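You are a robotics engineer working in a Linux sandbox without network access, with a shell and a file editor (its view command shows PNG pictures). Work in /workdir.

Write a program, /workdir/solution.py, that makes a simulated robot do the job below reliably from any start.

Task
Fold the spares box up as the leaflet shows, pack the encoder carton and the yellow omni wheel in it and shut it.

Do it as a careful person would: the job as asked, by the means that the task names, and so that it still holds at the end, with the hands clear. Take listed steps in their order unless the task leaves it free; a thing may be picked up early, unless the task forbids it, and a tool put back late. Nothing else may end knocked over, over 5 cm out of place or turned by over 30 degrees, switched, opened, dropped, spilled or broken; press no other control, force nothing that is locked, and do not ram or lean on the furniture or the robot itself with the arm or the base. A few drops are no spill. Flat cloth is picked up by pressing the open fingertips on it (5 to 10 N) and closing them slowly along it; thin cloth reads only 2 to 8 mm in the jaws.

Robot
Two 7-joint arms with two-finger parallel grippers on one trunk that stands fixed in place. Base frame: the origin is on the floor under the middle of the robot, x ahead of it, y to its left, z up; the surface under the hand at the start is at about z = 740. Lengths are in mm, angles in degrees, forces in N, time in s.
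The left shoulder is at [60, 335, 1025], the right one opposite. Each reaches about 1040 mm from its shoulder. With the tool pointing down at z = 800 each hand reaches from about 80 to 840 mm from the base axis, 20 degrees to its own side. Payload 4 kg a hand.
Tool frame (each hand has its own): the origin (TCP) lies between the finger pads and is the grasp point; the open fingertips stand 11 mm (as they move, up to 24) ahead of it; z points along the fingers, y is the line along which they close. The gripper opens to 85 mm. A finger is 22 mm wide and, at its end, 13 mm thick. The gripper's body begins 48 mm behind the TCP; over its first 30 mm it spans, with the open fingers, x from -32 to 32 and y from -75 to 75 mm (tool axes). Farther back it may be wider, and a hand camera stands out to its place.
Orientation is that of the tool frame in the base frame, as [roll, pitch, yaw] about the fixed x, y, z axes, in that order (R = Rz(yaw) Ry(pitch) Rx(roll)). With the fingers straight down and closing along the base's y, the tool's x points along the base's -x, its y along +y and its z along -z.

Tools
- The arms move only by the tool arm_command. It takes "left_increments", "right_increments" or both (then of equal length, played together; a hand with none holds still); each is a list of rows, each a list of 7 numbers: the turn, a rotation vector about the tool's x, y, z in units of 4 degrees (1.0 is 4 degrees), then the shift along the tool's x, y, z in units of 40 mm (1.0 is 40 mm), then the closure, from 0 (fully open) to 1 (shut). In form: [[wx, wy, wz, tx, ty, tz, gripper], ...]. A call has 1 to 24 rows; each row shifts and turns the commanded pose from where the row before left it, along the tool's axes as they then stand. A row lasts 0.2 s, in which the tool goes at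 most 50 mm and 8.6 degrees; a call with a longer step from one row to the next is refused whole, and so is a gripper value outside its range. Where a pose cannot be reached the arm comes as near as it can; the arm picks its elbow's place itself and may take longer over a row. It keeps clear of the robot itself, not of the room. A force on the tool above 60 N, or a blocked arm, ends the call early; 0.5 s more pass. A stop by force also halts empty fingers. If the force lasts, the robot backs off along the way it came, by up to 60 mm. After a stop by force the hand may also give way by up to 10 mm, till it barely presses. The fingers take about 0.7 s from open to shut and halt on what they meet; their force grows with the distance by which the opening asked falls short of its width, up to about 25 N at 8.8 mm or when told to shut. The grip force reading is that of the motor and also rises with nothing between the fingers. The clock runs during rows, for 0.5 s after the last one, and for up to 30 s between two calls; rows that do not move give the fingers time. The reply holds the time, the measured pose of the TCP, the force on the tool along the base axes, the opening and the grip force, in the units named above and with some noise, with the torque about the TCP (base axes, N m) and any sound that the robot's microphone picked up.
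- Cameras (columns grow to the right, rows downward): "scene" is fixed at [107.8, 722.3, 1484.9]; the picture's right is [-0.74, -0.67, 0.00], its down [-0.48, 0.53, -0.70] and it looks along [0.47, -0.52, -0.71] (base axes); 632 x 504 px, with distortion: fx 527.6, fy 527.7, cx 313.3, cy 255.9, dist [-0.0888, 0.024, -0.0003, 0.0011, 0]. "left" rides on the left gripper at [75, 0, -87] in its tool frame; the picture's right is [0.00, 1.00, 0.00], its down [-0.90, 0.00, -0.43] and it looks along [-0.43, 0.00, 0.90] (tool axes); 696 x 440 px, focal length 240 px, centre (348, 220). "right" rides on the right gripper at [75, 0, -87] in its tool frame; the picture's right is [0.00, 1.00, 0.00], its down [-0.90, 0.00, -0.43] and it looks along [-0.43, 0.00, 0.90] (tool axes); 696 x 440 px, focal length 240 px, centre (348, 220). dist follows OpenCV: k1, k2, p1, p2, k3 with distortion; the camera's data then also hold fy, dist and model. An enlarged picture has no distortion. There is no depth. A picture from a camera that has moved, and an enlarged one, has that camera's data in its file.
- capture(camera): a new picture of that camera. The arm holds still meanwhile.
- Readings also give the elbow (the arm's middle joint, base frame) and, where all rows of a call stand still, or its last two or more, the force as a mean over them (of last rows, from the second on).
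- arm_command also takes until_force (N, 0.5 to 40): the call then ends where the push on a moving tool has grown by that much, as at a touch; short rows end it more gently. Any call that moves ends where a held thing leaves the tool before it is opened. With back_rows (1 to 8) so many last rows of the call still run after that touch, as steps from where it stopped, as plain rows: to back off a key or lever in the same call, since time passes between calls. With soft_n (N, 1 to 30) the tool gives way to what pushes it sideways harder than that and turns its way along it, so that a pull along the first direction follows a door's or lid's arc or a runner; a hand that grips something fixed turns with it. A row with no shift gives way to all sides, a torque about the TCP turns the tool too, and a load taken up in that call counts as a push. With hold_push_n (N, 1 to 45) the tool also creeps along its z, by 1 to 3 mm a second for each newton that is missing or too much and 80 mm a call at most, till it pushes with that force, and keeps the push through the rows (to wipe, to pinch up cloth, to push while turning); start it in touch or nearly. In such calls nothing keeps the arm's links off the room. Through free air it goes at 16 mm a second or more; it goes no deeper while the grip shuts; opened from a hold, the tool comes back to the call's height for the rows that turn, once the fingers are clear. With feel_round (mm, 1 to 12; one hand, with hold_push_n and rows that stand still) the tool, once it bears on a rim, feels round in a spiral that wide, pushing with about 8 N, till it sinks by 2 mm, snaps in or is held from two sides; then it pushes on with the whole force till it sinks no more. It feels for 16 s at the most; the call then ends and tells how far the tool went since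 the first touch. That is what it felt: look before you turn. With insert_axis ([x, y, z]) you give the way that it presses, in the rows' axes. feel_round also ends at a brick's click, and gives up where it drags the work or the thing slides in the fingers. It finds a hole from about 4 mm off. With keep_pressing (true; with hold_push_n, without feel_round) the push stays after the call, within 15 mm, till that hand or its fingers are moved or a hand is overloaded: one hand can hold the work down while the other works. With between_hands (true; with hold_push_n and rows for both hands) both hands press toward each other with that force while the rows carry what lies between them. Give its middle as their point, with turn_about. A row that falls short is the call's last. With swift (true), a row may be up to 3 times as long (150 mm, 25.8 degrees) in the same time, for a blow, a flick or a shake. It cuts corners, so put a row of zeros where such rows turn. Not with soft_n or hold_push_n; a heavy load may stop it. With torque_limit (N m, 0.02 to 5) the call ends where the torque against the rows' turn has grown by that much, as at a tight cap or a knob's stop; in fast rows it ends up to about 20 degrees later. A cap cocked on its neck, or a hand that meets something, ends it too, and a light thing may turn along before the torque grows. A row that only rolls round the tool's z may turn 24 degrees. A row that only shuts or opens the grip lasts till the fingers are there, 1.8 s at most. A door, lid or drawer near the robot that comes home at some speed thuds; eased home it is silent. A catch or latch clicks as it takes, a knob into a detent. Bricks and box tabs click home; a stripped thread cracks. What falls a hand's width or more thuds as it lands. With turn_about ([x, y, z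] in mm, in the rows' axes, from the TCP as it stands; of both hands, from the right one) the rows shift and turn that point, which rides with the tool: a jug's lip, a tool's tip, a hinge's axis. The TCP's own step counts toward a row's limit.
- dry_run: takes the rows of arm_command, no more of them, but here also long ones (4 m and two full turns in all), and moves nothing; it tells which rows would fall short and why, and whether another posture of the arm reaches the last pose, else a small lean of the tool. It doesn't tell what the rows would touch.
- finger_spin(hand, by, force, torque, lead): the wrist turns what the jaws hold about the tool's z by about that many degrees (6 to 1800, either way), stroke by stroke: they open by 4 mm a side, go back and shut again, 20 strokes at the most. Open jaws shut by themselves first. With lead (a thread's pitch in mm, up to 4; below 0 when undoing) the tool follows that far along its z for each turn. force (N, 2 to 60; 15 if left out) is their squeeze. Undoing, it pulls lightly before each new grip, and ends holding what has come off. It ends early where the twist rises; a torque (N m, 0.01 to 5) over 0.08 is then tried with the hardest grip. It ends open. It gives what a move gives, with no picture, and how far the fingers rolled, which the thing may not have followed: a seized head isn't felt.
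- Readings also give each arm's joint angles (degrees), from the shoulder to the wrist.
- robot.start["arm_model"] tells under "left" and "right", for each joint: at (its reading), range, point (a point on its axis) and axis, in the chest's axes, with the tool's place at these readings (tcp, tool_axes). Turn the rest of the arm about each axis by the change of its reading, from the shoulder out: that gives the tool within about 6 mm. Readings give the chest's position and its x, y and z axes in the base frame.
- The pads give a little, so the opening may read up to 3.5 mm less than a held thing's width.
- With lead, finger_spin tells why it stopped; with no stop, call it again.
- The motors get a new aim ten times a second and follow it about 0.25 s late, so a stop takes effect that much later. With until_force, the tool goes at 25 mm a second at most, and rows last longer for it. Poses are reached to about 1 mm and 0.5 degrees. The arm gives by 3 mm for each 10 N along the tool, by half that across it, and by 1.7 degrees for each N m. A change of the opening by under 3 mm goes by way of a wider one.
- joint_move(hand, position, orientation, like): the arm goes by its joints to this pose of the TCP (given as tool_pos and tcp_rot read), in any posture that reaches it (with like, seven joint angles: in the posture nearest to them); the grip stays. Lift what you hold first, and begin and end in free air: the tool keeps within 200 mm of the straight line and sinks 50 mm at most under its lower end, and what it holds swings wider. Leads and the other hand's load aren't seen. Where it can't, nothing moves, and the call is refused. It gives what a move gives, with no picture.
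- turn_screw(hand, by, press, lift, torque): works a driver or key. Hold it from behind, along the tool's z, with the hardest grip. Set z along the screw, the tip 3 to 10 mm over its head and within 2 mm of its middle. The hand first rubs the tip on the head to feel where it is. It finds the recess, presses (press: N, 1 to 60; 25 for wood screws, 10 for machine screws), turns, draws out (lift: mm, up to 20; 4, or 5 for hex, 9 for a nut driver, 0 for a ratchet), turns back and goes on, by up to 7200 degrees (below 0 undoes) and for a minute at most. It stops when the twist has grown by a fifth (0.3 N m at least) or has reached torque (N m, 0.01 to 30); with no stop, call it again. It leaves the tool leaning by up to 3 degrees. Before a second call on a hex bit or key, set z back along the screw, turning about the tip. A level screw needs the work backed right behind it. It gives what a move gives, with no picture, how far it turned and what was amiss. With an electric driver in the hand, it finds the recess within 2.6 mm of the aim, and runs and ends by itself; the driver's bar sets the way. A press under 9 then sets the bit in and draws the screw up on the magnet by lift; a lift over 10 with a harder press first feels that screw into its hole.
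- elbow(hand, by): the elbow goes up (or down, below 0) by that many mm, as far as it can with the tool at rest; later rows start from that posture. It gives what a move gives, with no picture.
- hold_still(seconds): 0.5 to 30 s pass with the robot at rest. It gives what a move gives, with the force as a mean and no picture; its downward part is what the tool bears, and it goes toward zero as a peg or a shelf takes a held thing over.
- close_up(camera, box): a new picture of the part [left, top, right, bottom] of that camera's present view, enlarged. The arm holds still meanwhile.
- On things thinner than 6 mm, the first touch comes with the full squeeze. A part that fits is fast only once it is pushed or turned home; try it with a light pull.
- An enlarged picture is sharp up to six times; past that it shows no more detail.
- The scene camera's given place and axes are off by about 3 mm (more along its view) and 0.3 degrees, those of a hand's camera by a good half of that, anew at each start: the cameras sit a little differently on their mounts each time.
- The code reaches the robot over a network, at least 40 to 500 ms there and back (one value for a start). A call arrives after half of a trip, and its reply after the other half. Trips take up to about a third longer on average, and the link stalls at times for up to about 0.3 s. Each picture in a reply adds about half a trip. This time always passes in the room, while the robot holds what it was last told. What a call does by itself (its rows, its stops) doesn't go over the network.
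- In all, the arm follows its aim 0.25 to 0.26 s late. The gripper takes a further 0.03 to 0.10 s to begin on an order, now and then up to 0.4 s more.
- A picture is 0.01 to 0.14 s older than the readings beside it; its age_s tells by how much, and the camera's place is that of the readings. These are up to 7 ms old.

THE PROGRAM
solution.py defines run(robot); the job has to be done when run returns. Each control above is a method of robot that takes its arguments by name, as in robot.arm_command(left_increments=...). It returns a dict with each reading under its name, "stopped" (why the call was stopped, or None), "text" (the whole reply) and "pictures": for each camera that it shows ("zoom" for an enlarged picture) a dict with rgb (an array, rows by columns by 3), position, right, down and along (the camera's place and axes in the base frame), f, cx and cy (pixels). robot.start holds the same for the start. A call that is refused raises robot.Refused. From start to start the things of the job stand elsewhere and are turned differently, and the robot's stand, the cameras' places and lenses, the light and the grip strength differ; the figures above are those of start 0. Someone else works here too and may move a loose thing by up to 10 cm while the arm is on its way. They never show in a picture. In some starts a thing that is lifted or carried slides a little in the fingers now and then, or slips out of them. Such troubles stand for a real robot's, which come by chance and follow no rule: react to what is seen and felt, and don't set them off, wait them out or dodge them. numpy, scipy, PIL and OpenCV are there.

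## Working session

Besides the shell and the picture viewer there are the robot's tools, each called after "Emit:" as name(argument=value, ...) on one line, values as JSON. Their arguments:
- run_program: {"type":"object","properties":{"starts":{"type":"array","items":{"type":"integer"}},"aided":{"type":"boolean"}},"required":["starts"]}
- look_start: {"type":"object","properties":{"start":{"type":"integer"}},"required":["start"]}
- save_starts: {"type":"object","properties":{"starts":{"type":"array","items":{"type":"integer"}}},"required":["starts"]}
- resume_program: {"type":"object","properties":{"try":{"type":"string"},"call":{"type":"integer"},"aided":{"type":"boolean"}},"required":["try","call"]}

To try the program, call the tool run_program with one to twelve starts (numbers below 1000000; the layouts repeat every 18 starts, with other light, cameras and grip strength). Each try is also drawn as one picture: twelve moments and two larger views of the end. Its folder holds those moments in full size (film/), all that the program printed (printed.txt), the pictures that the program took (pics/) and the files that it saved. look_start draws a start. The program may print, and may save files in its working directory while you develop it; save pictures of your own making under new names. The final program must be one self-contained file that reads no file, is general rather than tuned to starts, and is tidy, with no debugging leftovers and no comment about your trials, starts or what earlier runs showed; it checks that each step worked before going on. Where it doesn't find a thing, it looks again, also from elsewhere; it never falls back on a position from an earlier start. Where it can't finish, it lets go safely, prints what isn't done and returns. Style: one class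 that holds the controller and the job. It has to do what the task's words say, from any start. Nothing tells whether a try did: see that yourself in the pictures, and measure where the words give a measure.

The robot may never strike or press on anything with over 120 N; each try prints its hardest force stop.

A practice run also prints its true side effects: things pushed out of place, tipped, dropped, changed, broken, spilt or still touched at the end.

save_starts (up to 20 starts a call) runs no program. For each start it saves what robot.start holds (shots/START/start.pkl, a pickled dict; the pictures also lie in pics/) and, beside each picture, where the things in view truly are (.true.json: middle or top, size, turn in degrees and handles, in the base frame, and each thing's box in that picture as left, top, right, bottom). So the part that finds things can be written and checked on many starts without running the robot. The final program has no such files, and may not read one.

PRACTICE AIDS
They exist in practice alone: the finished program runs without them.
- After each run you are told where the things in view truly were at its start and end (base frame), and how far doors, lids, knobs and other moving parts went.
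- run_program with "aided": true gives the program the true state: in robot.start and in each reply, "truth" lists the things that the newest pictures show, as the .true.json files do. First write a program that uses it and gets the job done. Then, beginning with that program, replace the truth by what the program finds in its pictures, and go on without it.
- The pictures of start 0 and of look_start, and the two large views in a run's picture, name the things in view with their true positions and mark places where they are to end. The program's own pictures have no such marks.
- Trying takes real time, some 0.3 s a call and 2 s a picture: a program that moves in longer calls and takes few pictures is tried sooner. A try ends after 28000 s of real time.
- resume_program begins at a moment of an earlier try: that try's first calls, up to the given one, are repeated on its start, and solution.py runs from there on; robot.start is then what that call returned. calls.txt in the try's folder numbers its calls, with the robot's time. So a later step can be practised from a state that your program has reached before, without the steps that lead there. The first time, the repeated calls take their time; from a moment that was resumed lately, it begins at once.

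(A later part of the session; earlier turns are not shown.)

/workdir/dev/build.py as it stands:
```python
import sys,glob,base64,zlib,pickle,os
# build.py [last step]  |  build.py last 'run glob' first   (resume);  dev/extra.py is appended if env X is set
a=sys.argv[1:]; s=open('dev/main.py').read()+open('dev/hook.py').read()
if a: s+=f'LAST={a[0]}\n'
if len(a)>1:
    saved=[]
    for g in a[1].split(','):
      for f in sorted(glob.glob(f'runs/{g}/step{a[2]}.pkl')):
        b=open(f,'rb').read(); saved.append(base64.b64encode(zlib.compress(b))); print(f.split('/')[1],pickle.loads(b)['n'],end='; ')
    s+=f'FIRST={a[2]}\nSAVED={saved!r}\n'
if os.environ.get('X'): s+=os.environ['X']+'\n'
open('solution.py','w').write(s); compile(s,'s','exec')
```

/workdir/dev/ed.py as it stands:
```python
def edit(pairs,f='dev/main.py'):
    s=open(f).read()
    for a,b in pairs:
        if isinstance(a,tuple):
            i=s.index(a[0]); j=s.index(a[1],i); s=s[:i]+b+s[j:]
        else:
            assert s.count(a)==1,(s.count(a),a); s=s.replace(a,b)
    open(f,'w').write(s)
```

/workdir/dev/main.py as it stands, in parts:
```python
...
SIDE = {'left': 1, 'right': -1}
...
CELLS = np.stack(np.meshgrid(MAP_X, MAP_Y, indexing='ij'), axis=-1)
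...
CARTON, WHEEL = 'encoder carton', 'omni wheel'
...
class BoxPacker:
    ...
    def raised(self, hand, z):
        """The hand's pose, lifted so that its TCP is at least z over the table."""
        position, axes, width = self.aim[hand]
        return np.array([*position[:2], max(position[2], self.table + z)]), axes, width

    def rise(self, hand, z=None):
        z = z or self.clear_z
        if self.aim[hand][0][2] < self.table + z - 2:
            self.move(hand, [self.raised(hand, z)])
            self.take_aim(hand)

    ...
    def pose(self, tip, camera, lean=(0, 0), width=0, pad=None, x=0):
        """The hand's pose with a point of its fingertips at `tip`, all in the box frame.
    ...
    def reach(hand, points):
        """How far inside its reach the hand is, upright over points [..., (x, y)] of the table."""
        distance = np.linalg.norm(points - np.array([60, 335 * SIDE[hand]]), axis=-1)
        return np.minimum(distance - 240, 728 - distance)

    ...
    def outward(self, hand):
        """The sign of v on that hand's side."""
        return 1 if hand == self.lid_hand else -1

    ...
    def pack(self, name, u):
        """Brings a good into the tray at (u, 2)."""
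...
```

View /workdir/tmp/map.png

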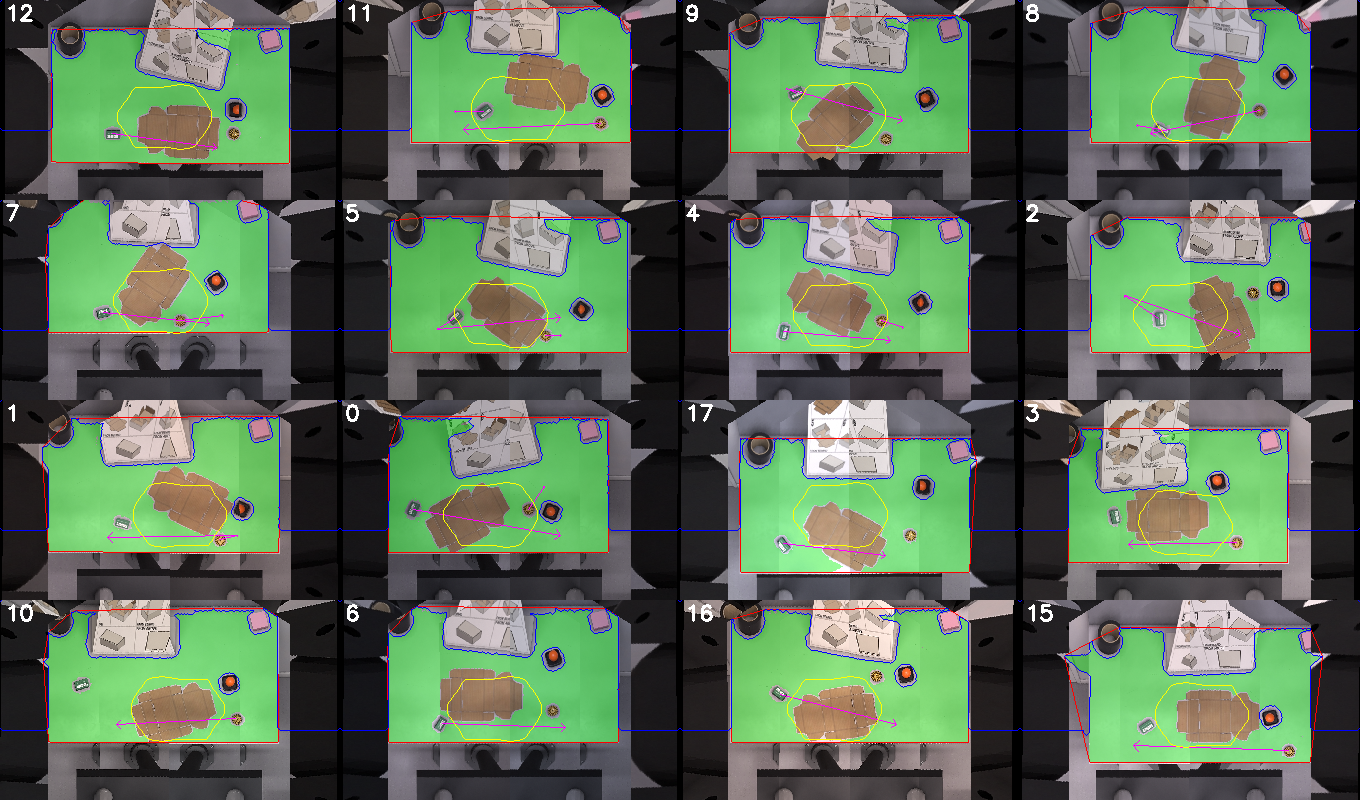

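```bash
cd /workdir; cat > /tmp/e.py <<'E'
import sys; sys.path.insert(0,'dev')
from ed import edit
edit([("self.on_top - 15, *others], axis=0)","self.on_top - 15, CELLS[..., 0] - 230, *others], axis=0)")])
E
python3 /tmp/e.py; python3 dev/build.py; cp dev/main.py dev/main_064.py; python3 -c "import ast;ast.parse(open('solution.py').read())"; cat dev/sum.py
```

```text
import sys,glob,re,os
# sum.py runno : one short paragraph per start
n=sys.argv[1] if len(sys.argv)>1 else sorted(os.listdir('runs'))[-1][:3]
for d in sorted(glob.glob(f'runs/{n}_*'),key=lambda d:int(d.split('start')[1])):
    if not os.path.exists(d+'/log.txt'): print('##',d,'no log'); continue
    L=open(d+'/log.txt').read().split('\n'); out=[]
    for l in L:
        if l.startswith(('RETRY','TROUBLE')) or ' shut ' in l: out.append('\n    '+l[:130]+'\n   ')
        elif l.startswith('   !!'):
            m=re.match(r"   !! (\d+) \S+ ..(.*)",l); t=m.group(2)
            if 'as much as was asked' not in t and 'click' not in t: out.append(f'[{m.group(1)} {t[:70]}]')
        elif ' cal ' in l: out.append('cal '+l.split(' cal ')[1].split(' err')[0].replace('  ',' ')+' '+l.split()[1])
        elif ' look ' in l:
            a=re.findall(r'(\S+=\S+)',l); e=re.search(r'err \[(.*?)\]',l)
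            out+=[x for x in a if not (x[0]=='E' and '=-' in x)]
            if e and max(abs(float(x)) for x in e.group(1).split())>3: out.append(f'ERR@{l.split()[0]}[{e.group(1)}]')
        elif re.match(r'\d+ (encoder|omni)',l):
            m=re.search(r'\[([^\[]*)\]$',l)
            if not m: out.append(l.split()[1][0]+'=None')
            elif max(abs(float(x)) for x in m.group(1).split())<70: out.append(l.split()[1][0]+'('+','.join(m.group(1).split())+')')
    print('##',d[5:],open(d+'/printed.txt').read().strip().split('\n')[-1][:70]); print('   ',' '.join(out))
```

Emit:
run_program(starts=[49,50,51,52,53,57,60,64,54,61], aided=true)

```text
start 49: the program ran to its end; ended at 121 s after 61 calls; force stops 0; side effects: none; picture: runs/064_start49/film.png
truly, at the start (base frame, mm): spares box middle [492.0, 23.0, 741.0], turned -33.0 degrees; encoder carton middle [304.0, 183.0, 749.0], turned -110.0 degrees; spares box inside top [493.0, 25.0, 743.0], turned -33.0 degrees; yellow omni wheel middle [310.0, -202.0, 748.0], turned -61.0 degrees; orange ball middle [539.0, -219.0, 765.0], turned 56.0 degrees; ball dish middle [539.0, -219.0, 749.0], turned -127.0 degrees; spares box left lid wing middle [500.0, 207.0, 741.0], turned to 0.0 degrees (shut 90.0, open 0.0); spares box left back ear middle [448.0, 148.0, 741.0], turned to 0.0 degrees (shut 90.0, open 0.0); spares box lid middle [577.0, 153.0, 741.0], turned to -0.0 degrees (shut 90.0, open 0.0); spares box right front ear middle [535.0, -103.0, 741.0], turned to -0.0 degrees (shut 90.0, open 0.0); spares box lid flap middle [616.0, 212.0, 741.0], turned to 0.0 degrees (shut 90.0, open 0.0); spares box back wall middle [536.0, 91.0, 741.0], turned to -0.0 degrees (shut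 90.0, open 0.0); spares box inner wall middle [419.0, -88.0, 741.0], turned to 0.0 degrees (shut 90.0, open 0.0); spares box wall top middle [434.0, -66.0, 741.0], turned to -0.0 degrees (shut 90.0, open 0.0); spares box left side middle [404.0, 81.0, 741.0], turned to -0.0 degrees (shut 90.0, open 0.0); spares box front wall middle [448.0, -44.0, 741.0], turned to -0.0 degrees (shut 90.0, open 0.0)
truly, at the end (base frame, mm): spares box middle [471.0, 36.0, 742.0], turned 1.0 degrees; encoder carton middle [415.0, -259.0, 749.0], turned -111.0 degrees; yellow omni wheel middle [310.0, -202.0, 748.0], turned -61.0 degrees; spares box lid flap middle [466.0, 261.0, 741.0], turned to -0.0 degrees (shut 90.0, open 0.0); orange ball middle [539.0, -219.0, 765.0], turned 56.0 degrees; ball dish middle [539.0, -219.0, 749.0], turned -127.0 degrees; spares box left lid wing middle [373.0, 191.0, 742.0], turned to 0.0 degrees (shut 90.0, open 0.0); spares box lid middle [467.0, 191.0, 742.0], turned to -0.0 degrees (shut 90.0, open 0.0); spares box right lid wing middle [561.0, 196.0, 742.0], turned to 0.0 degrees (shut 90.0, open 0.0)
truly, parts that move: spares box left lid wing turns from 90 (shut) to 0 (open) degrees: 0 at the start, 0 to 0 on the way, 0 at the end; spares box left back ear turns from 90 (shut) to 0 (open) degrees: 0 at the start, 0 to 0.2 on the way, 0.2 at the end; spares box lid turns from 90 (shut) to 0 (open) degrees: -0 at the start, -0 to -0 on the way, -0 at the end; spares box right front ear turns from 90 (shut) to 0 (open) degrees: -0 at the start, -0 to -0 on the way, 0 at the end; spares box lid flap turns from 90 (shut) to 0 (open) degrees: 0 at the start, 0 to 0 on the way, -0 at the end; spares box back wall turns from 90 (shut) to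 0 (open) degrees: -0 at the start, -0 to 0.1 on the way, 0 at the end; spares box inner wall turns from 90 (shut) to 0 (open) degrees: 0 at the start, 0 to 0 on the way, -0 at the end; spares box wall top turns from 90 (shut) to 0 (open) degrees: -0 at the start, -0 to -0 on the way, -0 at the end
Stopped: out of reach. Not done: laying the blank out, folding the sides up, folding the ears in, locking the front wall, folding the wings and the flap, raising the back wall, packing the carton, packing the wheel, shutting the box.

start 50: the program ran to its end; ended at 634 s after 270 calls; force stops 0; side effects: none; picture: runs/064_start50/film.png
truly, at the start (base frame, mm): spares box middle [404.0, -97.0, 741.0], turned 48.0 degrees; encoder carton middle [551.0, 135.0, 749.0], turned 69.0 degrees; spares box inside top [402.0, -96.0, 743.0], turned 48.0 degrees; yellow omni wheel middle [343.0, -319.0, 748.0], turned -135.0 degrees; spares box right side middle [474.0, -19.0, 741.0], turned to -0.0 degrees (shut 90.0, open 0.0); spares box right back ear middle [414.0, 34.0, 741.0], turned to 0.0 degrees (shut 90.0, open 0.0); spares box right front ear middle [535.0, -73.0, 741.0], turned to -0.0 degrees (shut 90.0, open 0.0); spares box right lid wing middle [348.0, 78.0, 741.0], turned to 0.0 degrees (shut 90.0, open 0.0); leaflet middle [800.0, 31.0, 873.0], turned -86.0 degrees; spares box back wall middle [344.0, -44.0, 741.0], turned to -0.0 degrees (shut 90.0, open 0.0); spares box front wall middle [463.0, -150.0, 741.0], turned to -0.0 degrees (shut 90.0, open 0.0); spares box left front ear middle [395.0, -230.0, 741.0], turned to -0.0 degrees (shut 90.0, open 0.0); spares box lid middle [288.0, 6.0, 741.0], turned to -0.0 degrees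 (shut 90.0, open 0.0); spares box wall top middle [483.0, -168.0, 741.0], turned to -0.0 degrees (shut 90.0, open 0.0); spares box inner wall middle [503.0, -186.0, 741.0], turned to -0.0 degrees (shut 90.0, open 0.0); spares box left side middle [334.0, -176.0, 741.0], turned to -0.0 degrees (shut 90.0, open 0.0)
truly, at the end (base frame, mm): spares box middle [478.0, -19.0, 741.0], turned -3.0 degrees; encoder carton middle [528.0, -21.0, 752.0], turned 87.0 degrees; spares box inside top [478.0, -17.0, 743.0], turned -3.0 degrees; orange ball middle [669.0, -292.0, 765.0], turned 64.0 degrees; ball dish middle [669.0, -292.0, 749.0], turned -119.0 degrees
truly, parts that move: spares box right side turns from 90 (shut) to 0 (open) degrees: -0 at the start, -0 to 146.6 on the way, 89.8 at the end; spares box right back ear turns from 90 (shut) to 0 (open) degrees: 0 at the start, -27.9 to 154.9 on the way, 89.4 at the end; spares box right front ear turns from 90 (shut) to 0 (open) degrees: -0 at the start, -27.9 to 155.6 on the way, 89.6 at the end; spares box right lid wing turns from 90 (shut) to 0 (open) degrees: 0 at the start, 0 to 169.3 on the way, 93.5 at the end; spares box back wall turns from 90 (shut) to 0 (open) degrees: -0 at the start, -0.2 to 90.5 on the way, 87.4 at the end; spares box front wall turns from 90 (shut) to 0 (open) degrees: -0 at the start, -0.1 to 90.6 on the way, 89.4 at the end; spares box left front ear turns from 90 (shut) to 0 (open) degrees: -0 at the start, -55.3 to 157.8 on the way, 89.6 at the end; spares box lid turns from 90 (shut) to 0 (open) degrees: -0 at the start, -0.2 to 93.6 on the way, 93.6 at the end
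The box is folded, packed and shut.

start 51: the program ran to its end; ended at 539 s after 255 calls; force stops 0; side effects: none; picture: runs/064_start51/film.png
truly, at the start (base frame, mm): spares box middle [464.0, -99.0, 741.0], turned 180.0 degrees; encoder carton middle [416.0, 211.0, 749.0], turned 123.0 degrees; spares box inside top [464.0, -101.0, 743.0], turned 180.0 degrees; yellow omni wheel middle [292.0, -497.0, 748.0], turned 161.0 degrees; orange ball middle [456.0, -405.0, 765.0], turned 106.0 degrees; ball dish middle [456.0, -405.0, 749.0], turned -77.0 degrees; spares box inner wall middle [464.0, 34.0, 741.0], turned to 0.0 degrees (shut 90.0, open 0.0); spares box lid flap middle [464.0, -325.0, 741.0], turned to 0.0 degrees (shut 90.0, open 0.0); spares box wall top middle [464.0, 8.0, 741.0], turned to -0.0 degrees (shut 90.0, open 0.0); spares box front wall middle [464.0, -19.0, 741.0], turned to -0.0 degrees (shut 90.0, open 0.0); spares box right front ear middle [359.0, -17.0, 741.0], turned to -0.0 degrees (shut 90.0, open 0.0); spares box lid middle [464.0, -254.0, 741.0], turned to -0.0 degrees (shut 90.0, open 0.0); spares box left front ear middle [569.0, -17.0, 741.0], turned to -0.0 degrees (shut 90.0, open 0.0); spares box left lid wing middle [558.0, -257.0, 741.0], turned to 0.0 degrees (shut 90.0, open 0.0); spares box right lid wing middle [370.0, -257.0, 741.0], turned to 0.0 degrees (shut 90.0, open 0.0); spares box right side middle [359.0, -99.0, 741.0], turned to -0.0 degrees (shut 90.0, open 0.0)
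truly, at the end (base frame, mm): orange ball middle [456.0, -405.0, 765.0], turned 106.0 degrees; ball dish middle [456.0, -405.0, 749.0], turned -77.0 degrees
truly, parts that move: spares box inner wall turns from 90 (shut) to 0 (open) degrees: 0 at the start, -1.6 to 108.7 on the way, 97.1 at the end; spares box lid flap turns from 90 (shut) to 0 (open) degrees: 0 at the start, 0 to 105.9 on the way, 86.5 at the end; spares box wall top turns from 90 (shut) to 0 (open) degrees: -0 at the start, -0 to 101.4 on the way, 82 at the end; spares box front wall turns from 90 (shut) to 0 (open) degrees: -0 at the start, -0.1 to 90.1 on the way, 89.4 at the end; spares box right front ear turns from 90 (shut) to 0 (open) degrees: -0 at the start, -56.2 to 158.1 on the way, 89.6 at the end; spares box lid turns from 90 (shut) to 0 (open) degrees: -0 at the start, -0.3 to 93.1 on the way, 93.1 at the end; spares box left front ear turns from 90 (shut) to 0 (open) degrees: -0 at the start, -27.9 to 154.3 on the way, 89.6 at the end; spares box left lid wing turns from 90 (shut) to 0 (open) degrees: 0 at the start, 0 to 166.5 on the way, 91.5 at the end
The box is folded, packed and shut.

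start 52: the program ran to its end; ended at 557 s after 274 calls; force stops 0; side effects: none; picture: runs/064_start52/film.png
truly, at the start (base frame, mm): spares box middle [482.0, 30.0, 741.0], turned 9.0 degrees; encoder carton middle [576.0, 352.0, 749.0], turned -125.0 degrees; spares box inside top [482.0, 32.0, 743.0], turned 9.0 degrees; yellow omni wheel middle [664.0, -134.0, 748.0], turned -31.0 degrees; spares box wall top middle [498.0, -76.0, 741.0], turned to -0.0 degrees (shut 90.0, open 0.0); spares box inner wall middle [502.0, -102.0, 741.0], turned to 0.0 degrees (shut 90.0, open 0.0); spares box front wall middle [494.0, -49.0, 741.0], turned to -0.0 degrees (shut 90.0, open 0.0); spares box left front ear middle [391.0, -67.0, 741.0], turned to -0.0 degrees (shut 90.0, open 0.0); spares box lid middle [459.0, 183.0, 741.0], turned to -0.0 degrees (shut 90.0, open 0.0); spares box left side middle [378.0, 14.0, 741.0], turned to -0.0 degrees (shut 90.0, open 0.0); spares box left lid wing middle [366.0, 172.0, 741.0], turned to 0.0 degrees (shut 90.0, open 0.0); spares box lid flap middle [448.0, 253.0, 741.0], turned to 0.0 degrees (shut 90.0, open 0.0); spares box back wall middle [470.0, 109.0, 741.0], turned to -0.0 degrees (shut 90.0, open 0.0); spares box right front ear middle [599.0, -36.0, 741.0], turned to -0.0 degrees (shut 90.0, open 0.0); spares box left back ear middle [366.0, 93.0, 741.0], turned to 0.0 degrees (shut 90.0, open 0.0); spares box right lid wing middle [551.0, 200.0, 741.0], turned to 0.0 degrees (shut 90.0, open 0.0)
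truly, at the end (base frame, mm): spares box middle [502.0, 23.0, 741.0], turned -4.0 degrees; orange ball middle [670.0, -280.0, 765.0], turned 106.0 degrees; ball dish middle [670.0, -280.0, 749.0], turned -77.0 degrees
truly, parts that move: spares box wall top turns from 90 (shut) to 0 (open) degrees: -0 at the start, -0 to 103.2 on the way, 80.7 at the end; spares box inner wall turns from 90 (shut) to 0 (open) degrees: 0 at the start, 0 to 110.3 on the way, 98.3 at the end; spares box front wall turns from 90 (shut) to 0 (open) degrees: -0 at the start, -0.1 to 90.2 on the way, 89.5 at the end; spares box left front ear turns from 90 (shut) to 0 (open) degrees: -0 at the start, -48.2 to 158.4 on the way, 89.6 at the end; spares box lid turns from 90 (shut) to 0 (open) degrees: -0 at the start, -0.2 to 93.9 on the way, 93.9 at the end; spares box left side turns from 90 (shut) to 0 (open) degrees: -0 at the start, -0 to 151.7 on the way, 89.9 at the end; spares box left lid wing turns from 90 (shut) to 0 (open) degrees: 0 at the start, 0 to 167.4 on the way, 96.8 at the end; spares box lid flap turns from 90 (shut) to 0 (open) degrees: 0 at the start, 0 to 106.5 on the way, 85.8 at the end
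The box is folded, packed and shut.

start 53: the program ran to its end; ended at 541 s after 252 calls; force stops 0; side effects: none; picture: runs/064_start53/film.png
truly, at the start (base frame, mm): spares box middle [351.0, -14.0, 741.0], turned -28.0 degrees; encoder carton middle [327.0, 329.0, 749.0], turned 38.0 degrees; spares box inside top [352.0, -13.0, 743.0], turned -28.0 degrees; yellow omni wheel middle [371.0, -307.0, 748.0], turned -48.0 degrees; spares box lid flap middle [456.0, 185.0, 741.0], turned to 0.0 degrees (shut 90.0, open 0.0); spares box right lid wing middle [508.0, 82.0, 741.0], turned to 0.0 degrees (shut 90.0, open 0.0); spares box lid middle [423.0, 123.0, 741.0], turned to -0.0 degrees (shut 90.0, open 0.0); spares box right front ear middle [406.0, -136.0, 741.0], turned to -0.0 degrees (shut 90.0, open 0.0); spares box right back ear middle [481.0, 7.0, 741.0], turned to 0.0 degrees (shut 90.0, open 0.0); spares box back wall middle [388.0, 57.0, 741.0], turned to -0.0 degrees (shut 90.0, open 0.0); spares box right side middle [444.0, -63.0, 741.0], turned to -0.0 degrees (shut 90.0, open 0.0); spares box left lid wing middle [342.0, 169.0, 741.0], turned to 0.0 degrees (shut 90.0, open 0.0); spares box front wall middle [314.0, -85.0, 741.0], turned to -0.0 degrees (shut 90.0, open 0.0); spares box wall top middle [301.0, -109.0, 741.0], turned to -0.0 degrees (shut 90.0, open 0.0); spares box inner wall middle [289.0, -133.0, 741.0], turned to 0.0 degrees (shut 90.0, open 0.0); leaflet middle [766.0, 4.0, 873.0], turned -90.0 degrees
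truly, at the end (base frame, mm): spares box middle [468.0, -4.0, 741.0], turned 1.0 degrees; orange ball middle [609.0, -372.0, 765.0], turned 87.0 degrees; ball dish middle [609.0, -372.0, 749.0], turned -96.0 degrees; sticky notes middle [790.0, -550.0, 745.0], turned -76.0 degrees
truly, parts that move: spares box lid flap turns from 90 (shut) to 0 (open) degrees: 0 at the start, 0 to 108.9 on the way, 86 at the end; spares box right lid wing turns from 90 (shut) to 0 (open) degrees: 0 at the start, 0 to 168.7 on the way, 92.4 at the end; spares box lid turns from 90 (shut) to 0 (open) degrees: -0 at the start, -0.3 to 93.6 on the way, 93.6 at the end; spares box right front ear turns from 90 (shut) to 0 (open) degrees: -0 at the start, -26.9 to 152.4 on the way, 89.6 at the end; spares box right back ear turns from 90 (shut) to 0 (open) degrees: 0 at the start, -26.9 to 156.2 on the way, 89.4 at the end; spares box back wall turns from 90 (shut) to 0 (open) degrees: -0 at the start, -0.2 to 90.5 on the way, 87.4 at the end; spares box right side turns from 90 (shut) to 0 (open) degrees: -0 at the start, -0 to 145.8 on the way, 89.4 at the end; spares box left lid wing turns from 90 (shut) to 0 (open) degrees: 0 at the start, 0 to 166.3 on the way, 96.5 at the end
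The box is folded, packed and shut.

start 57: the program ran to its end; ended at 660 s after 287 calls; force stops 0; side effects: none; picture: runs/064_start57/film.png
truly, at the start (base frame, mm): spares box middle [471.0, 153.0, 741.0], turned -178.0 degrees; encoder carton middle [464.0, 374.0, 749.0], turned -167.0 degrees; spares box inside top [471.0, 152.0, 743.0], turned -178.0 degrees; yellow omni wheel middle [336.0, -239.0, 748.0], turned 156.0 degrees; orange ball middle [635.0, -145.0, 765.0], turned 105.0 degrees; spares box lid flap middle [477.0, -72.0, 741.0], turned to 0.0 degrees (shut 90.0, open 0.0); ball dish middle [635.0, -145.0, 749.0], turned -78.0 degrees; spares box left lid wing middle [569.0, -2.0, 741.0], turned to 0.0 degrees (shut 90.0, open 0.0); spares box lid middle [475.0, -2.0, 741.0], turned to -0.0 degrees (shut 90.0, open 0.0); spares box inner wall middle [468.0, 287.0, 741.0], turned to 0.0 degrees (shut 90.0, open 0.0); spares box wall top middle [468.0, 260.0, 741.0], turned to -0.0 degrees (shut 90.0, open 0.0); leaflet middle [713.0, 240.0, 873.0], turned -85.0 degrees; spares box right lid wing middle [381.0, -7.0, 741.0], turned to 0.0 degrees (shut 90.0, open 0.0); spares box front wall middle [469.0, 234.0, 741.0], turned to -0.0 degrees (shut 90.0, open 0.0); spares box left front ear middle [574.0, 238.0, 741.0], turned to -0.0 degrees (shut 90.0, open 0.0); spares box back wall middle [473.0, 73.0, 741.0], turned to -0.0 degrees (shut 90.0, open 0.0)
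truly, at the end (base frame, mm): leaflet middle [713.0, 240.0, 873.0], turned -85.0 degrees
truly, parts that move: spares box lid flap turns from 90 (shut) to 0 (open) degrees: 0 at the start, 0 to 110.2 on the way, 86.2 at the end; spares box left lid wing turns from 90 (shut) to 0 (open) degrees: 0 at the start, 0 to 166.6 on the way, 92.4 at the end; spares box lid turns from 90 (shut) to 0 (open) degrees: -0 at the start, -0.2 to 93.5 on the way, 93.5 at the end; spares box inner wall turns from 90 (shut) to 0 (open) degrees: 0 at the start, 0 to 110.2 on the way, 96.6 at the end; spares box wall top turns from 90 (shut) to 0 (open) degrees: -0 at the start, -0 to 103.8 on the way, 82.4 at the end; spares box right lid wing turns from 90 (shut) to 0 (open) degrees: 0 at the start, 0 to 166.9 on the way, 97.2 at the end; spares box front wall turns from 90 (shut) to 0 (open) degrees: -0 at the start, -0.1 to 90.5 on the way, 89.4 at the end; spares box left front ear turns from 90 (shut) to 0 (open) degrees: -0 at the start, -27.9 to 155.9 on the way, 89.6 at the end
The box is folded, packed and shut.

start 60: the program ran to its end; ended at 204 s after 102 calls; force stops 0; side effects: none; picture: runs/064_start60/film.png
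truly, at the start (base frame, mm): spares box middle [569.0, 183.0, 741.0], turned 179.0 degrees; encoder carton middle [425.0, 343.0, 749.0], turned 148.0 degrees; spares box inside top [569.0, 182.0, 743.0], turned 179.0 degrees; yellow omni wheel middle [492.0, -217.0, 748.0], turned -143.0 degrees; spares box right front ear middle [465.0, 268.0, 741.0], turned to -0.0 degrees (shut 90.0, open 0.0); spares box right lid wing middle [472.0, 27.0, 741.0], turned to 0.0 degrees (shut 90.0, open 0.0); spares box right side middle [463.0, 185.0, 741.0], turned to -0.0 degrees (shut 90.0, open 0.0); spares box wall top middle [571.0, 291.0, 741.0], turned to -0.0 degrees (shut 90.0, open 0.0); spares box inner wall middle [571.0, 317.0, 741.0], turned to 0.0 degrees (shut 90.0, open 0.0); spares box front wall middle [570.0, 264.0, 741.0], turned to -0.0 degrees (shut 90.0, open 0.0); spares box right back ear middle [462.0, 106.0, 741.0], turned to 0.0 degrees (shut 90.0, open 0.0); spares box lid flap middle [565.0, -42.0, 741.0], turned to 0.0 degrees (shut 90.0, open 0.0); spares box lid middle [566.0, 28.0, 741.0], turned to -0.0 degrees (shut 90.0, open 0.0); spares box back wall middle [567.0, 103.0, 741.0], turned to -0.0 degrees (shut 90.0, open 0.0); spares box left front ear middle [675.0, 264.0, 741.0], turned to -0.0 degrees (shut 90.0, open 0.0); spares box left side middle [674.0, 181.0, 741.0], turned to -0.0 degrees (shut 90.0, open 0.0)
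truly, at the end (base frame, mm): spares box middle [500.0, 22.0, 742.0], turned 0.0 degrees; encoder carton middle [409.0, -285.0, 749.0], turned 148.0 degrees; yellow omni wheel middle [492.0, -217.0, 748.0], turned -143.0 degrees; spares box lid flap middle [501.0, 248.0, 741.0], turned to -0.0 degrees (shut 90.0, open 0.0); spares box left lid wing middle [406.0, 180.0, 742.0], turned to 0.1 degrees (shut 90.0, open 0.0); spares box lid middle [500.0, 177.0, 742.0], turned to -0.0 degrees (shut 90.0, open 0.0)
truly, parts that move: spares box right front ear turns from 90 (shut) to 0 (open) degrees: -0 at the start, -0 to 0.2 on the way, 0 at the end; spares box right lid wing turns from 90 (shut) to 0 (open) degrees: 0 at the start, 0 to 0.1 on the way, 0.1 at the end; spares box right side turns from 90 (shut) to 0 (open) degrees: -0 at the start, -0 to -0 on the way, 0 at the end; spares box wall top turns from 90 (shut) to 0 (open) degrees: -0 at the start, -0 to -0 on the way, -0 at the end; spares box inner wall turns from 90 (shut) to 0 (open) degrees: 0 at the start, 0 to 0 on the way, -0 at the end; spares box front wall turns from 90 (shut) to 0 (open) degrees: -0 at the start, -0 to 0.1 on the way, 0 at the end; spares box right back ear turns from 90 (shut) to 0 (open) degrees: 0 at the start, 0 to 0.2 on the way, 0.2 at the end; spares box lid flap turns from 90 (shut) to 0 (open) degrees: 0 at the start, 0 to 0 on the way, -0 at the end
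Stopped: out of reach. Not done: laying the blank out, folding the sides up, folding the ears in, locking the front wall, folding the wings and the flap, raising the back wall, packing the carton, packing the wheel, shutting the box.

start 64: the program ran to its end; ended at 96 s after 37 calls; force stops 0; side effects: none; picture: runs/064_start64/film.png
truly, at the start (base frame, mm): spares box middle [478.0, 18.0, 741.0], turned -165.0 degrees; encoder carton middle [619.0, 439.0, 749.0], turned 107.0 degrees; spares box inside top [478.0, 17.0, 743.0], turned -165.0 degrees; yellow omni wheel middle [452.0, -339.0, 748.0], turned -55.0 degrees; spares box lid middle [517.0, -132.0, 741.0], turned to -0.0 degrees (shut 90.0, open 0.0); spares box lid flap middle [535.0, -200.0, 741.0], turned to 0.0 degrees (shut 90.0, open 0.0); spares box back wall middle [498.0, -59.0, 741.0], turned to -0.0 degrees (shut 90.0, open 0.0); spares box left lid wing middle [608.0, -111.0, 741.0], turned to 0.0 degrees (shut 90.0, open 0.0); spares box right lid wing middle [427.0, -158.0, 741.0], turned to 0.0 degrees (shut 90.0, open 0.0); spares box left back ear middle [599.0, -32.0, 741.0], turned to 0.0 degrees (shut 90.0, open 0.0); spares box right back ear middle [396.0, -85.0, 741.0], turned to 0.0 degrees (shut 90.0, open 0.0); orange ball middle [630.0, -300.0, 765.0], turned 102.0 degrees; ball dish middle [630.0, -300.0, 749.0], turned -81.0 degrees; spares box left side middle [580.0, 45.0, 741.0], turned to -0.0 degrees (shut 90.0, open 0.0); spares box right side middle [376.0, -8.0, 741.0], turned to -0.0 degrees (shut 90.0, open 0.0); spares box front wall middle [458.0, 96.0, 741.0], turned to -0.0 degrees (shut 90.0, open 0.0)
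truly, at the end (base frame, mm): spares box middle [500.0, -3.0, 742.0], turned 179.0 degrees; encoder carton middle [619.0, 439.0, 749.0], turned 107.0 degrees; spares box inside top [500.0, -5.0, 743.0], turned 179.0 degrees; yellow omni wheel middle [420.0, 255.0, 748.0], turned -41.0 degrees; orange ball middle [630.0, -300.0, 765.0], turned 102.0 degrees; ball dish middle [630.0, -300.0, 749.0], turned -81.0 degrees; spares box lid flap middle [497.0, -229.0, 741.0], turned to -0.0 degrees (shut 90.0, open 0.0); spares box right lid wing middle [404.0, -160.0, 742.0], turned to 0.0 degrees (shut 90.0, open 0.0); spares box lid middle [498.0, -158.0, 742.0], turned to -0.0 degrees (shut 90.0, open 0.0)
truly, parts that move: spares box lid turns from 90 (shut) to 0 (open) degrees: -0 at the start, -0 to -0 on the way, -0 at the end; spares box lid flap turns from 90 (shut) to 0 (open) degrees: 0 at the start, 0 to 0 on the way, -0 at the end; spares box back wall turns from 90 (shut) to 0 (open) degrees: -0 at the start, -0 to -0 on the way, -0 at the end; spares box left lid wing turns from 90 (shut) to 0 (open) degrees: 0 at the start, 0 to 0 on the way, -0 at the end; spares box right lid wing turns from 90 (shut) to 0 (open) degrees: 0 at the start, 0 to 0 on the way, 0 at the end; spares box left back ear turns from 90 (shut) to 0 (open) degrees: 0 at the start, 0 to 0 on the way, 0 at the end; spares box right back ear turns from 90 (shut) to 0 (open) degrees: 0 at the start, 0 to 0.1 on the way, 0.1 at the end; spares box left side turns from 90 (shut) to 0 (open) degrees: -0 at the start, -0 to -0 on the way, -0 at the end
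Stopped: out of reach. Not done: laying the blank out, folding the sides up, folding the ears in, locking the front wall, folding the wings and the flap, raising the back wall, packing the carton, packing the wheel, shutting the box.

start 54: the program ran to its end; ended at 697 s after 326 calls; force stops 0; side effects: none; picture: runs/064_start54/film.png
truly, at the start (base frame, mm): spares box middle [445.0, 248.0, 741.0], turned -153.0 degrees; encoder carton middle [499.0, 478.0, 749.0], turned -24.0 degrees; spares box inside top [446.0, 246.0, 743.0], turned -153.0 degrees; yellow omni wheel middle [499.0, -100.0, 748.0], turned -42.0 degrees; spares box right lid wing middle [434.0, 64.0, 741.0], turned to 0.0 degrees (shut 90.0, open 0.0); spares box right back ear middle [388.0, 129.0, 741.0], turned to 0.0 degrees (shut 90.0, open 0.0); spares box lid middle [516.0, 110.0, 741.0], turned to -0.0 degrees (shut 90.0, open 0.0); spares box right side middle [352.0, 199.0, 741.0], turned to -0.0 degrees (shut 90.0, open 0.0); spares box back wall middle [482.0, 176.0, 741.0], turned to -0.0 degrees (shut 90.0, open 0.0); spares box lid flap middle [549.0, 47.0, 741.0], turned to 0.0 degrees (shut 90.0, open 0.0); spares box right front ear middle [314.0, 273.0, 741.0], turned to -0.0 degrees (shut 90.0, open 0.0); spares box left front ear middle [501.0, 369.0, 741.0], turned to -0.0 degrees (shut 90.0, open 0.0); spares box left lid wing middle [601.0, 150.0, 741.0], turned to 0.0 degrees (shut 90.0, open 0.0); orange ball middle [488.0, -210.0, 765.0], turned 71.0 degrees; spares box inner wall middle [384.0, 366.0, 741.0], turned to 0.0 degrees (shut 90.0, open 0.0); spares box left back ear middle [575.0, 225.0, 741.0], turned to 0.0 degrees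 (shut 90.0, open 0.0)
truly, at the end (base frame, mm): spares box middle [481.0, 43.0, 741.0], turned -1.0 degrees; orange ball middle [488.0, -210.0, 765.0], turned 71.0 degrees; ball dish middle [488.0, -210.0, 749.0], turned -112.0 degrees
truly, parts that move: spares box right lid wing turns from 90 (shut) to 0 (open) degrees: 0 at the start, 0 to 167.3 on the way, 92.5 at the end; spares box right back ear turns from 90 (shut) to 0 (open) degrees: 0 at the start, -25.6 to 154.6 on the way, 89.4 at the end; spares box lid turns from 90 (shut) to 0 (open) degrees: -0 at the start, -0.3 to 93.9 on the way, 93.9 at the end; spares box right side turns from 90 (shut) to 0 (open) degrees: -0 at the start, -0 to 145.4 on the way, 89.4 at the end; spares box back wall turns from 90 (shut) to 0 (open) degrees: -0 at the start, -0.2 to 90.5 on the way, 87.4 at the end; spares box lid flap turns from 90 (shut) to 0 (open) degrees: 0 at the start, 0 to 110.1 on the way, 85.7 at the end; spares box right front ear turns from 90 (shut) to 0 (open) degrees: -0 at the start, -25.6 to 154.7 on the way, 89.6 at the end; spares box left front ear turns from 90 (shut) to 0 (open) degrees: -0 at the start, -52.5 to 159.9 on the way, 89.6 at the end
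The box is folded, packed and shut.

start 61: the program ran to its end; ended at 628 s after 286 calls; force stops 0; side effects: none; picture: runs/064_start61/film.png
truly, at the start (base frame, mm): spares box middle [656.0, 59.0, 741.0], turned 56.0 degrees; encoder carton middle [481.0, 332.0, 749.0], turned -78.0 degrees; spares box inside top [654.0, 59.0, 743.0], turned 56.0 degrees; yellow omni wheel middle [442.0, -59.0, 748.0], turned -113.0 degrees; orange ball middle [631.0, -234.0, 765.0], turned 126.0 degrees; ball dish middle [631.0, -234.0, 749.0], turned -57.0 degrees; spares box left side middle [597.0, -29.0, 741.0], turned to -0.0 degrees (shut 90.0, open 0.0); spares box left front ear middle [665.0, -75.0, 741.0], turned to -0.0 degrees (shut 90.0, open 0.0); spares box left back ear middle [531.0, 16.0, 741.0], turned to 0.0 degrees (shut 90.0, open 0.0); spares box lid flap middle [468.0, 185.0, 741.0], turned to 0.0 degrees (shut 90.0, open 0.0); spares box right lid wing middle [577.0, 225.0, 741.0], turned to 0.0 degrees (shut 90.0, open 0.0); spares box left lid wing middle [472.0, 69.0, 741.0], turned to 0.0 degrees (shut 90.0, open 0.0); spares box lid middle [527.0, 145.0, 741.0], turned to -0.0 degrees (shut 90.0, open 0.0); spares box front wall middle [722.0, 14.0, 741.0], turned to -0.0 degrees (shut 90.0, open 0.0); spares box wall top middle [744.0, -1.0, 741.0], turned to -0.0 degrees (shut 90.0, open 0.0); spares box back wall middle [589.0, 103.0, 741.0], turned to -0.0 degrees (shut 90.0, open 0.0)
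truly, at the end (base frame, mm): spares box middle [554.0, -8.0, 741.0], turned -2.0 degrees; ball dish middle [631.0, -234.0, 749.0], turned -57.0 degrees
truly, parts that move: spares box left side turns from 90 (shut) to 0 (open) degrees: -0 at the start, -0 to 149.9 on the way, 90 at the end; spares box left front ear turns from 90 (shut) to 0 (open) degrees: -0 at the start, -41.1 to 157.4 on the way, 89.6 at the end; spares box left back ear turns from 90 (shut) to 0 (open) degrees: 0 at the start, -41.1 to 155 on the way, 89.4 at the end; spares box lid flap turns from 90 (shut) to 0 (open) degrees: 0 at the start, 0 to 107.9 on the way, 86.4 at the end; spares box right lid wing turns from 90 (shut) to 0 (open) degrees: 0 at the start, 0 to 168.7 on the way, 93 at the end; spares box left lid wing turns from 90 (shut) to 0 (open) degrees: 0 at the start, 0 to 166.7 on the way, 96.6 at the end; spares box lid turns from 90 (shut) to 0 (open) degrees: -0 at the start, -0.2 to 93.2 on the way, 93.2 at the end; spares box front wall turns from 90 (shut) to 0 (open) degrees: -0 at the start, -0.1 to 90.7 on the way, 89.4 at the end
The box is folded, packed and shut.
```

```bash
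cd /workdir; python3 dev/sum.py 064 | sed -E 's/E[+-]{2}=8[0-9]\/8[0-9] //g' | cut -c1-700; for s in 49 60 64; do grep '!!' runs/064_start$s/log.txt | tail -2 | cut -c1-400; tail -9 runs/064_start$s/forces.txt | head -5; done; tail -8 runs/064_start64/calls.txt | cut -c1-300
```

```text
## 064_start49 Stopped: out of reach. Not done: laying the blank out, folding the sid
    [57 left hand out of reach, approached as far as the arm can: row 4 (row 4]
## 064_start50 The box is folded, packed and shut.
    cal [466.2 -17.2 89.3] 140s S-=90/90 S-=82/90 S+=87/86 front=27/30 top=33 inner=29/3 ERR@139[-0.3  3.1  0.2] W+=95/94 W-=97/96 flap=49/47 back=35/37 lid=4/1 e(19.8,2.6) e(50.2,2.3) o(-20.4,2.6) 
    265 shut True 92 {'back': 87.4, 'lid': 93.6, 'flap': 86.0}
   
## 064_start51 The box is folded, packed and shut.
    cal [471.5 -36.6 268.2] 82s S-=90/89 S+=86/85 front=0/0 top=4/10 inner=5 
    RETRY crease_front () 1
    front=27/31 top=31 inner=28/2 W+=92/92 W+=83/92 W-=98/98 flap=45/46 back=36/34 lid=3/6 e(23.8,2.3) e(50.4,3.) o(-19.5,7.3) 
    250 shut True 91 {'back': 87.3, 'lid': 93.1, 'flap': 86.5}
   
## 064_start52 The box is folded, packed and shut.
    cal [498.9 24.  88.6] 85s S-=89/88 S-=79/88 S+=86/85 front=27/30 top=33 inner=27/4 W+=93/93 W-=98/98 flap=46/46 back=36/36 lid=1/1 e(19.5,0.) e(19.8,0.1) 
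    RETRY place_carton () 1
    e(21.2,4.1) e(36.2,-3.5) e(50.6,-4.4) o(-20.4,1.) 
    269 shut True 92 {'back': 87.4, 'lid': 93.9, 'flap': 85.8}
   
## 064_start53 The box is folded, packed and shut.
    cal [459.9  2.6 90.9] 86s S-=90/89 S-=81/89 S+=86/85 front=27/30 top=29 inner=29/3 ERR@118[-0.3  3.4  0.4] W+=94/93 W-=98/97 flap=47/48 back=35/36 lid=2/1 e(21.3,-1.5) e(49.6,-0.7) o(-23.,1.6) 
    247 shut True 91 {'back': 87.4, 'lid': 93.6, 'flap': 86.0}
   
## 064_start54 The box is folded, packed and shut.
    cal [470.7 47.5 449.8] 227s S-=90/89 S-=77/89 S+=86/85 ERR@160[-0.6  3.3  0.1] front=25/30 top=34 inner=28/3 ERR@193[-0.6  4.3 -0.3] W+=93/93 W-=98/97 flap=49/48 back=34/36 lid=3/1 e(21.1,0.9) e(50.2,1.3) o(-21.7,2.9) 
    321 shut True 91 {'back': 87.4, 'lid': 93.9, 'flap': 85.7}
   
## 064_start57 The box is folded, packed and shut.
    cal [429.4  6.9 265.5] 144s S-=90/90 S-=80/89 S+=87/86 front=26/30 top=36 inner=26/3 ERR@138[ 0.  -3.2  0.1] W+=94/93 W+=85/93 W-=98/98 flap=48/47 back=34/36 lid=4/1 e(18.6,1.6) e(20.,1.3) 
    RETRY place_carton () 1
    e(20.3,5.6) e(36.5,-4.) e(50.5,-3.) o(-20.7,1.7) 
    282 shut True 91 {'back': 87.4, 'lid': 93.5, 'flap': 86.2}
   
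## 064_start60 Stopped: out of reach. Not done: laying the blank out, folding the sid
    [97 left hand out of reach, approached as far as the arm can: row 2 (row 2]
## 064_start61 The box is folded, packed and shut.
    cal [541.9 -1.5 89.3] 152s S-=88/87 S+=86/85 front=28/32 top=31/52 inner=28/2 W+=95/94 W-=98/97 flap=49/48 back=35/36 lid=2/1 e(21.,1.2) e(50.3,0.6) o(-20.9,4.6) 
    281 shut True 91 {'back': 87.4, 'lid': 93.2, 'flap': 86.4}
   
## 064_start64 Stopped: out of reach. Not done: laying the blank out, folding the sid
    [33 right hand out of reach, approached as far as the arm can: row 4 (row ]
   !! 18 50.5 ["stopped in row 1 (left hand): the force on the tool changed by as much as was asked; the commanded pose now lies on the row's line, as far along as th"]
   !! 57 113.0 ['left hand out of reach, approached as far as the arm can: row 4 (row 4: joint 4 at its end (1 is at the shoulder); short by 22.0 mm and 0.0 degrees)']
53 107.8 carry l [ 0.4  0.8 -0.1] 39.3
54 109.2 release l [ 0.2 -0.1 -0. ] 45.7
55 110.2 release l [ 0.3 -0.5  0.6] 45.7
56 111.1 rise l [ 0.2 -1.   0.2] 45.7
57 113.0 rise l [ 0.2 -0.2  0.9] 45.7
   !! 93 188.9 ["stopped in row 1 (left hand): the force on the tool changed by as much as was asked; the commanded pose now lies on the row's line, as far along as th"]
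   !! 97 194.1 ['left hand out of reach, approached as far as the arm can: row 2 (row 2: joint 4 at its end (1 is at the shoulder); short by 9.0 mm and 0.0 degrees)']
94 190.4 release l [-0.1 -0.   0. ] 45.4
95 191.7 release l [-0.   0.3 -1.5] 45.4
96 192.8 rise l [-0.1 -1.3 -0.9] 45.4
97 194.1 rise l [-0.5 -0.7  0.5] 45.4
98 195.2 rise l [ 0.2 -0.5 -0.5] 45.4
   !! 29 79.6 ["stopped in row 1 (right hand): the force on the tool changed by as much as was asked; the commanded pose now lies on the row's line, as far along as t"]
   !! 33 86.0 ['right hand out of reach, approached as far as the arm can: row 4 (row 4: joint 4 at its end (1 is at the shoulder); short by 19.0 mm and 0.0 degrees)']
29 79.6 carry r [ 0.3 -0.5 -0.7] 55.5
30 81.2 release r [-0.1  0.1  0.1] 61.0
31 82.6 release r [ 0.4 -1.2 -0.3] 61.0
32 83.8 rise r [ 0.5 -0.2 -0.2] 61.0
33 86.0 rise r [ 0.9 -0.4 -0.3] 61.0
30 81.2 s arm_command
31 82.6 s arm_command
32 83.8 s arm_command
33 86.0 s arm_command
34 87.0 s arm_command
35 93.4 s arm_command
36 94.5 s arm_command
37 96.3 s arm_command
```

```bash
cd /workdir; for s in 52 57; do sed -n '/step 6/,/step 7/p' runs/064_start$s/log.txt | cut -c1-130; grep -E "carry|push_carton" runs/064_start$s/forces.txt | tail -16 | tr '\n' ';'; echo; done;  grep -h -E "^[0-9]+ encoder.*\[ ?[12][0-9]\.[0-9]? +-?[0-9.]+ ?\]$" runs/063*/log.txt | sed -E 's/.*\) //' | tr '\n' ' '
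```

```text
== step 6 pack_carton from call 197
201 encoder carton [ 427.3 -238.7   54.2   40. ] ([426.0, -238.0, 749.0], -125.0) [ -70.3 -266.9]
211 437s look 0.04 [516.5  24.3  87.1] err [0.5 0.3 0.1]
211 encoder carton [536.   23.4  87.1  39.2] ([536.0, 24.0, 752.0], -93.0) [19.5  0. ]
   !! 213 442.1 ["stopped in row 1 (right hand): the force on the tool changed by as much as was asked; the commanded pose now lie
216 445s look 0.02 [515.7  24.7  87. ] err [-0.3  0.7 -0. ]
216 encoder carton [535.5  23.7  86.5  39.1] ([536.0, 24.0, 752.0], -93.0) [19.8  0.1]
RETRY place_carton () 1
219 encoder carton [537.1  27.6  86.4  40.9] ([536.0, 24.0, 752.0], -93.0) [21.2  4.1]
   !! 224 460.3 ["stopped in row 2 (right hand): the force on the tool changed by as much as was asked; the commanded pose now lie
229 466s look 0.03 [504.   24.6  86.6] err [ 1.  -1.4 -0.4]
229 encoder carton [539.9  19.   86.2  39. ] ([539.0, 20.0, 752.0], -93.0) [36.2 -3.5]
235 477s look 0.03 [501.9  25.6  86.3] err [-0.1 -0.4  0.3]
235 encoder carton [552.2  18.   86.6  38.9] ([552.0, 19.0, 752.0], -93.0) [50.6 -4.4]
== step 7 pack_wheel from call 235
27 69.8 carry l [ 0.1 -0.2  0.1] 39.3;28 70.9 carry l [0.7 0.4 0.2] 39.3;29 72.1 carry l [-0.9  0.2 -0.1] 39.3;205 429.8 carry r [ 0.3  0.5 -0.6] 39.3;206 432.4 carry r [-0.4  0.3  2.7] 39.3;212 440.7 push_carton_aside r [-0.1 -0.   0.6] 85.1;213 442.1 push_carton_aside r [-0.6 -0.1  0. ] 85.1;214 443.6 push_carton_aside r [-0.4 -0.  -0.1] 85.1;223 457.4 carry r [ 0.1 -0.9 -0.7] 39.9;224 460.3 carry r [-0.4  0.8  0.4] 39.9;230 469.7 push_carton_aside r [ 0.4  0.3 -0.2] 85.3;231 471.0 push_carton_aside r [-0.5  1.  -0.5] 85.3;232 473.2 push_carton_aside r [-0.2 -0.1 -0. ] 56.9;233 475.0 push_carton_aside r [0.3 0.5 0.1] 64.8;242 492.5 carry r [ 0.5  0.6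 -0.3] 55.7;243 495.2 carry r [-0.5 -0.5  2. ] 55.7;
== step 6 pack_carton from call 211
215 encoder carton [463.9 373.1  13.4  39.8] ([464.0, 374.0, 749.0], -167.0) [   0.1 -366.8]
225 528s look 0.05 [446.9   6.9 266.4] err [ 0.9 -1.1 -0.6]
225 encoder carton [465.3   4.2  86.3  39.4] ([464.0, 5.0, 752.0], -93.0) [18.6  1.6]
   !! 227 533.9 ["stopped in row 1 (left hand): the force on the tool changed by as much as was asked; the commanded pose now lies
230 538s look 0.05 [446.2   6.8 266.5] err [ 1.2 -1.2 -0.5]
230 encoder carton [466.1   4.3  86.5  39.8] ([465.0, 4.0, 752.0], -93.0) [20.   1.3]
RETRY place_carton () 1
233 encoder carton [466.2  -0.   86.6  41.1] ([465.0, 4.0, 752.0], -93.0) [20.3  5.6]
   !! 238 553.8 ["stopped in row 2 (left hand): the force on the tool changed by as much as was asked; the commanded pose now lies
243 560s look 0.05 [435.3   6.  266.7] err [ 0.3 -2.  -0.3]
243 encoder carton [472.    7.9  86.9  39.1] ([470.0, 8.0, 752.0], -93.0) [36.5 -4. ]
249 572s look 0.05 [433.7   6.3 266.8] err [ 0.7 -1.7 -0.2]
249 encoder carton [484.2   6.6  86.8  39. ] ([483.0, 7.0, 752.0], -93.0) [50.5 -3. ]
== step 7 pack_wheel from call 249
39 97.9 carry r [-0.1 -0.3  0.5] 55.9;40 99.5 carry r [ 0.3 -0.4  0.3] 55.9;219 518.9 carry l [ 0.6 -0.2  0.3] 39.2;220 521.8 carry l [-0.4 -0.4  0.1] 39.2;226 532.1 push_carton_aside l [0.7 0.8 0.3] 85.2;227 533.9 push_carton_aside l [0.  0.1 0.2] 84.5;228 535.7 push_carton_aside l [-0.6  0.3  0. ] 85.0;237 550.6 carry l [-0.1 -0.1 -0.5] 39.4;238 553.8 carry l [-0.1 -0.8  0.9] 39.1;244 564.0 push_carton_aside l [-0.1 -0.1 -0.2] 85.4;245 565.5 push_carton_aside l [ 0.   0.7 -0.1] 85.4;246 568.0 push_carton_aside l [ 0.2  0.  -0.2] 56.4;247 570.0 push_carton_aside l [-0.9  0.1 -0.6] 64.4;256 589.1 carry l [ 0.2  0.5 -1.3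] 55.7;257 592.3 carry l [ 0.1 -0.1  1.3] 55.7;
[ 10.6 430.9] [ 16.5 234.3] [ 16.2 234.5] [ 15.8 234.6] [20.4 -4.6] [22.1  2.5] [20.6  3.3] [20.6  0.8] [22.1  2. ] [21.4 -0.2] [23.7  0.4] [21.2  2.4] [20.7  3.3] 
```

```bash
cd /workdir; cat > /tmp/e.py <<'E'
import sys; sys.path.insert(0,'dev')
from ed import edit
edit([
(("    def raised(self, hand, z):","    def rise(self"),
'''    def raised(self, hand, z):
        """The hand's pose, lifted so that its TCP is at least z over the table, and drawn in to stay in reach."""
        position, axes, width = self.aim[hand]
        height, out = max(position[2], self.table + z), position[:2] - SHOULDER[hand]
        out *= min(1, np.sqrt(732 ** 2 - (height - 680) ** 2) / np.linalg.norm(out))
        return np.array([*SHOULDER[hand] + out, height]), axes, width

'''),
("STAY = (None, None, None)\n","SHOULDER = {hand: np.array([60, 335 * k]) for hand, k in SIDE.items()}\nSTAY = (None, None, None)\n"),
("points - np.array([60, 335 * SIDE[hand]])","points - SHOULDER[hand]"),
("""    def pack(self, name, u):
        \"\"\"Brings a good into the tray at (u, 2).\"\"\"""","""    def pack(self, name, u, lean=0):
        \"\"\"Brings a good into the tray at (u, 2); a lean along u keeps the knuckles off the side wall.\"\"\""""),
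("""        way = [self.pose((u, *station), 90 * self.outward(hand), width=size)[:2] + (0,) for station in stations]
""","""        way = [self.pose((u, *at), 90 * self.outward(hand), (lean, 0), size)[:2] + (0,) for at in stations]
"""),
("self.pack(CARTON, 24)","self.pack(CARTON, 26, lean=-6)"),
])
E
python3 /tmp/e.py; python3 dev/build.py; cp dev/main.py dev/main_065.py; python3 -c "import ast;ast.parse(open('solution.py').read())"
```

```text
(no output)
```

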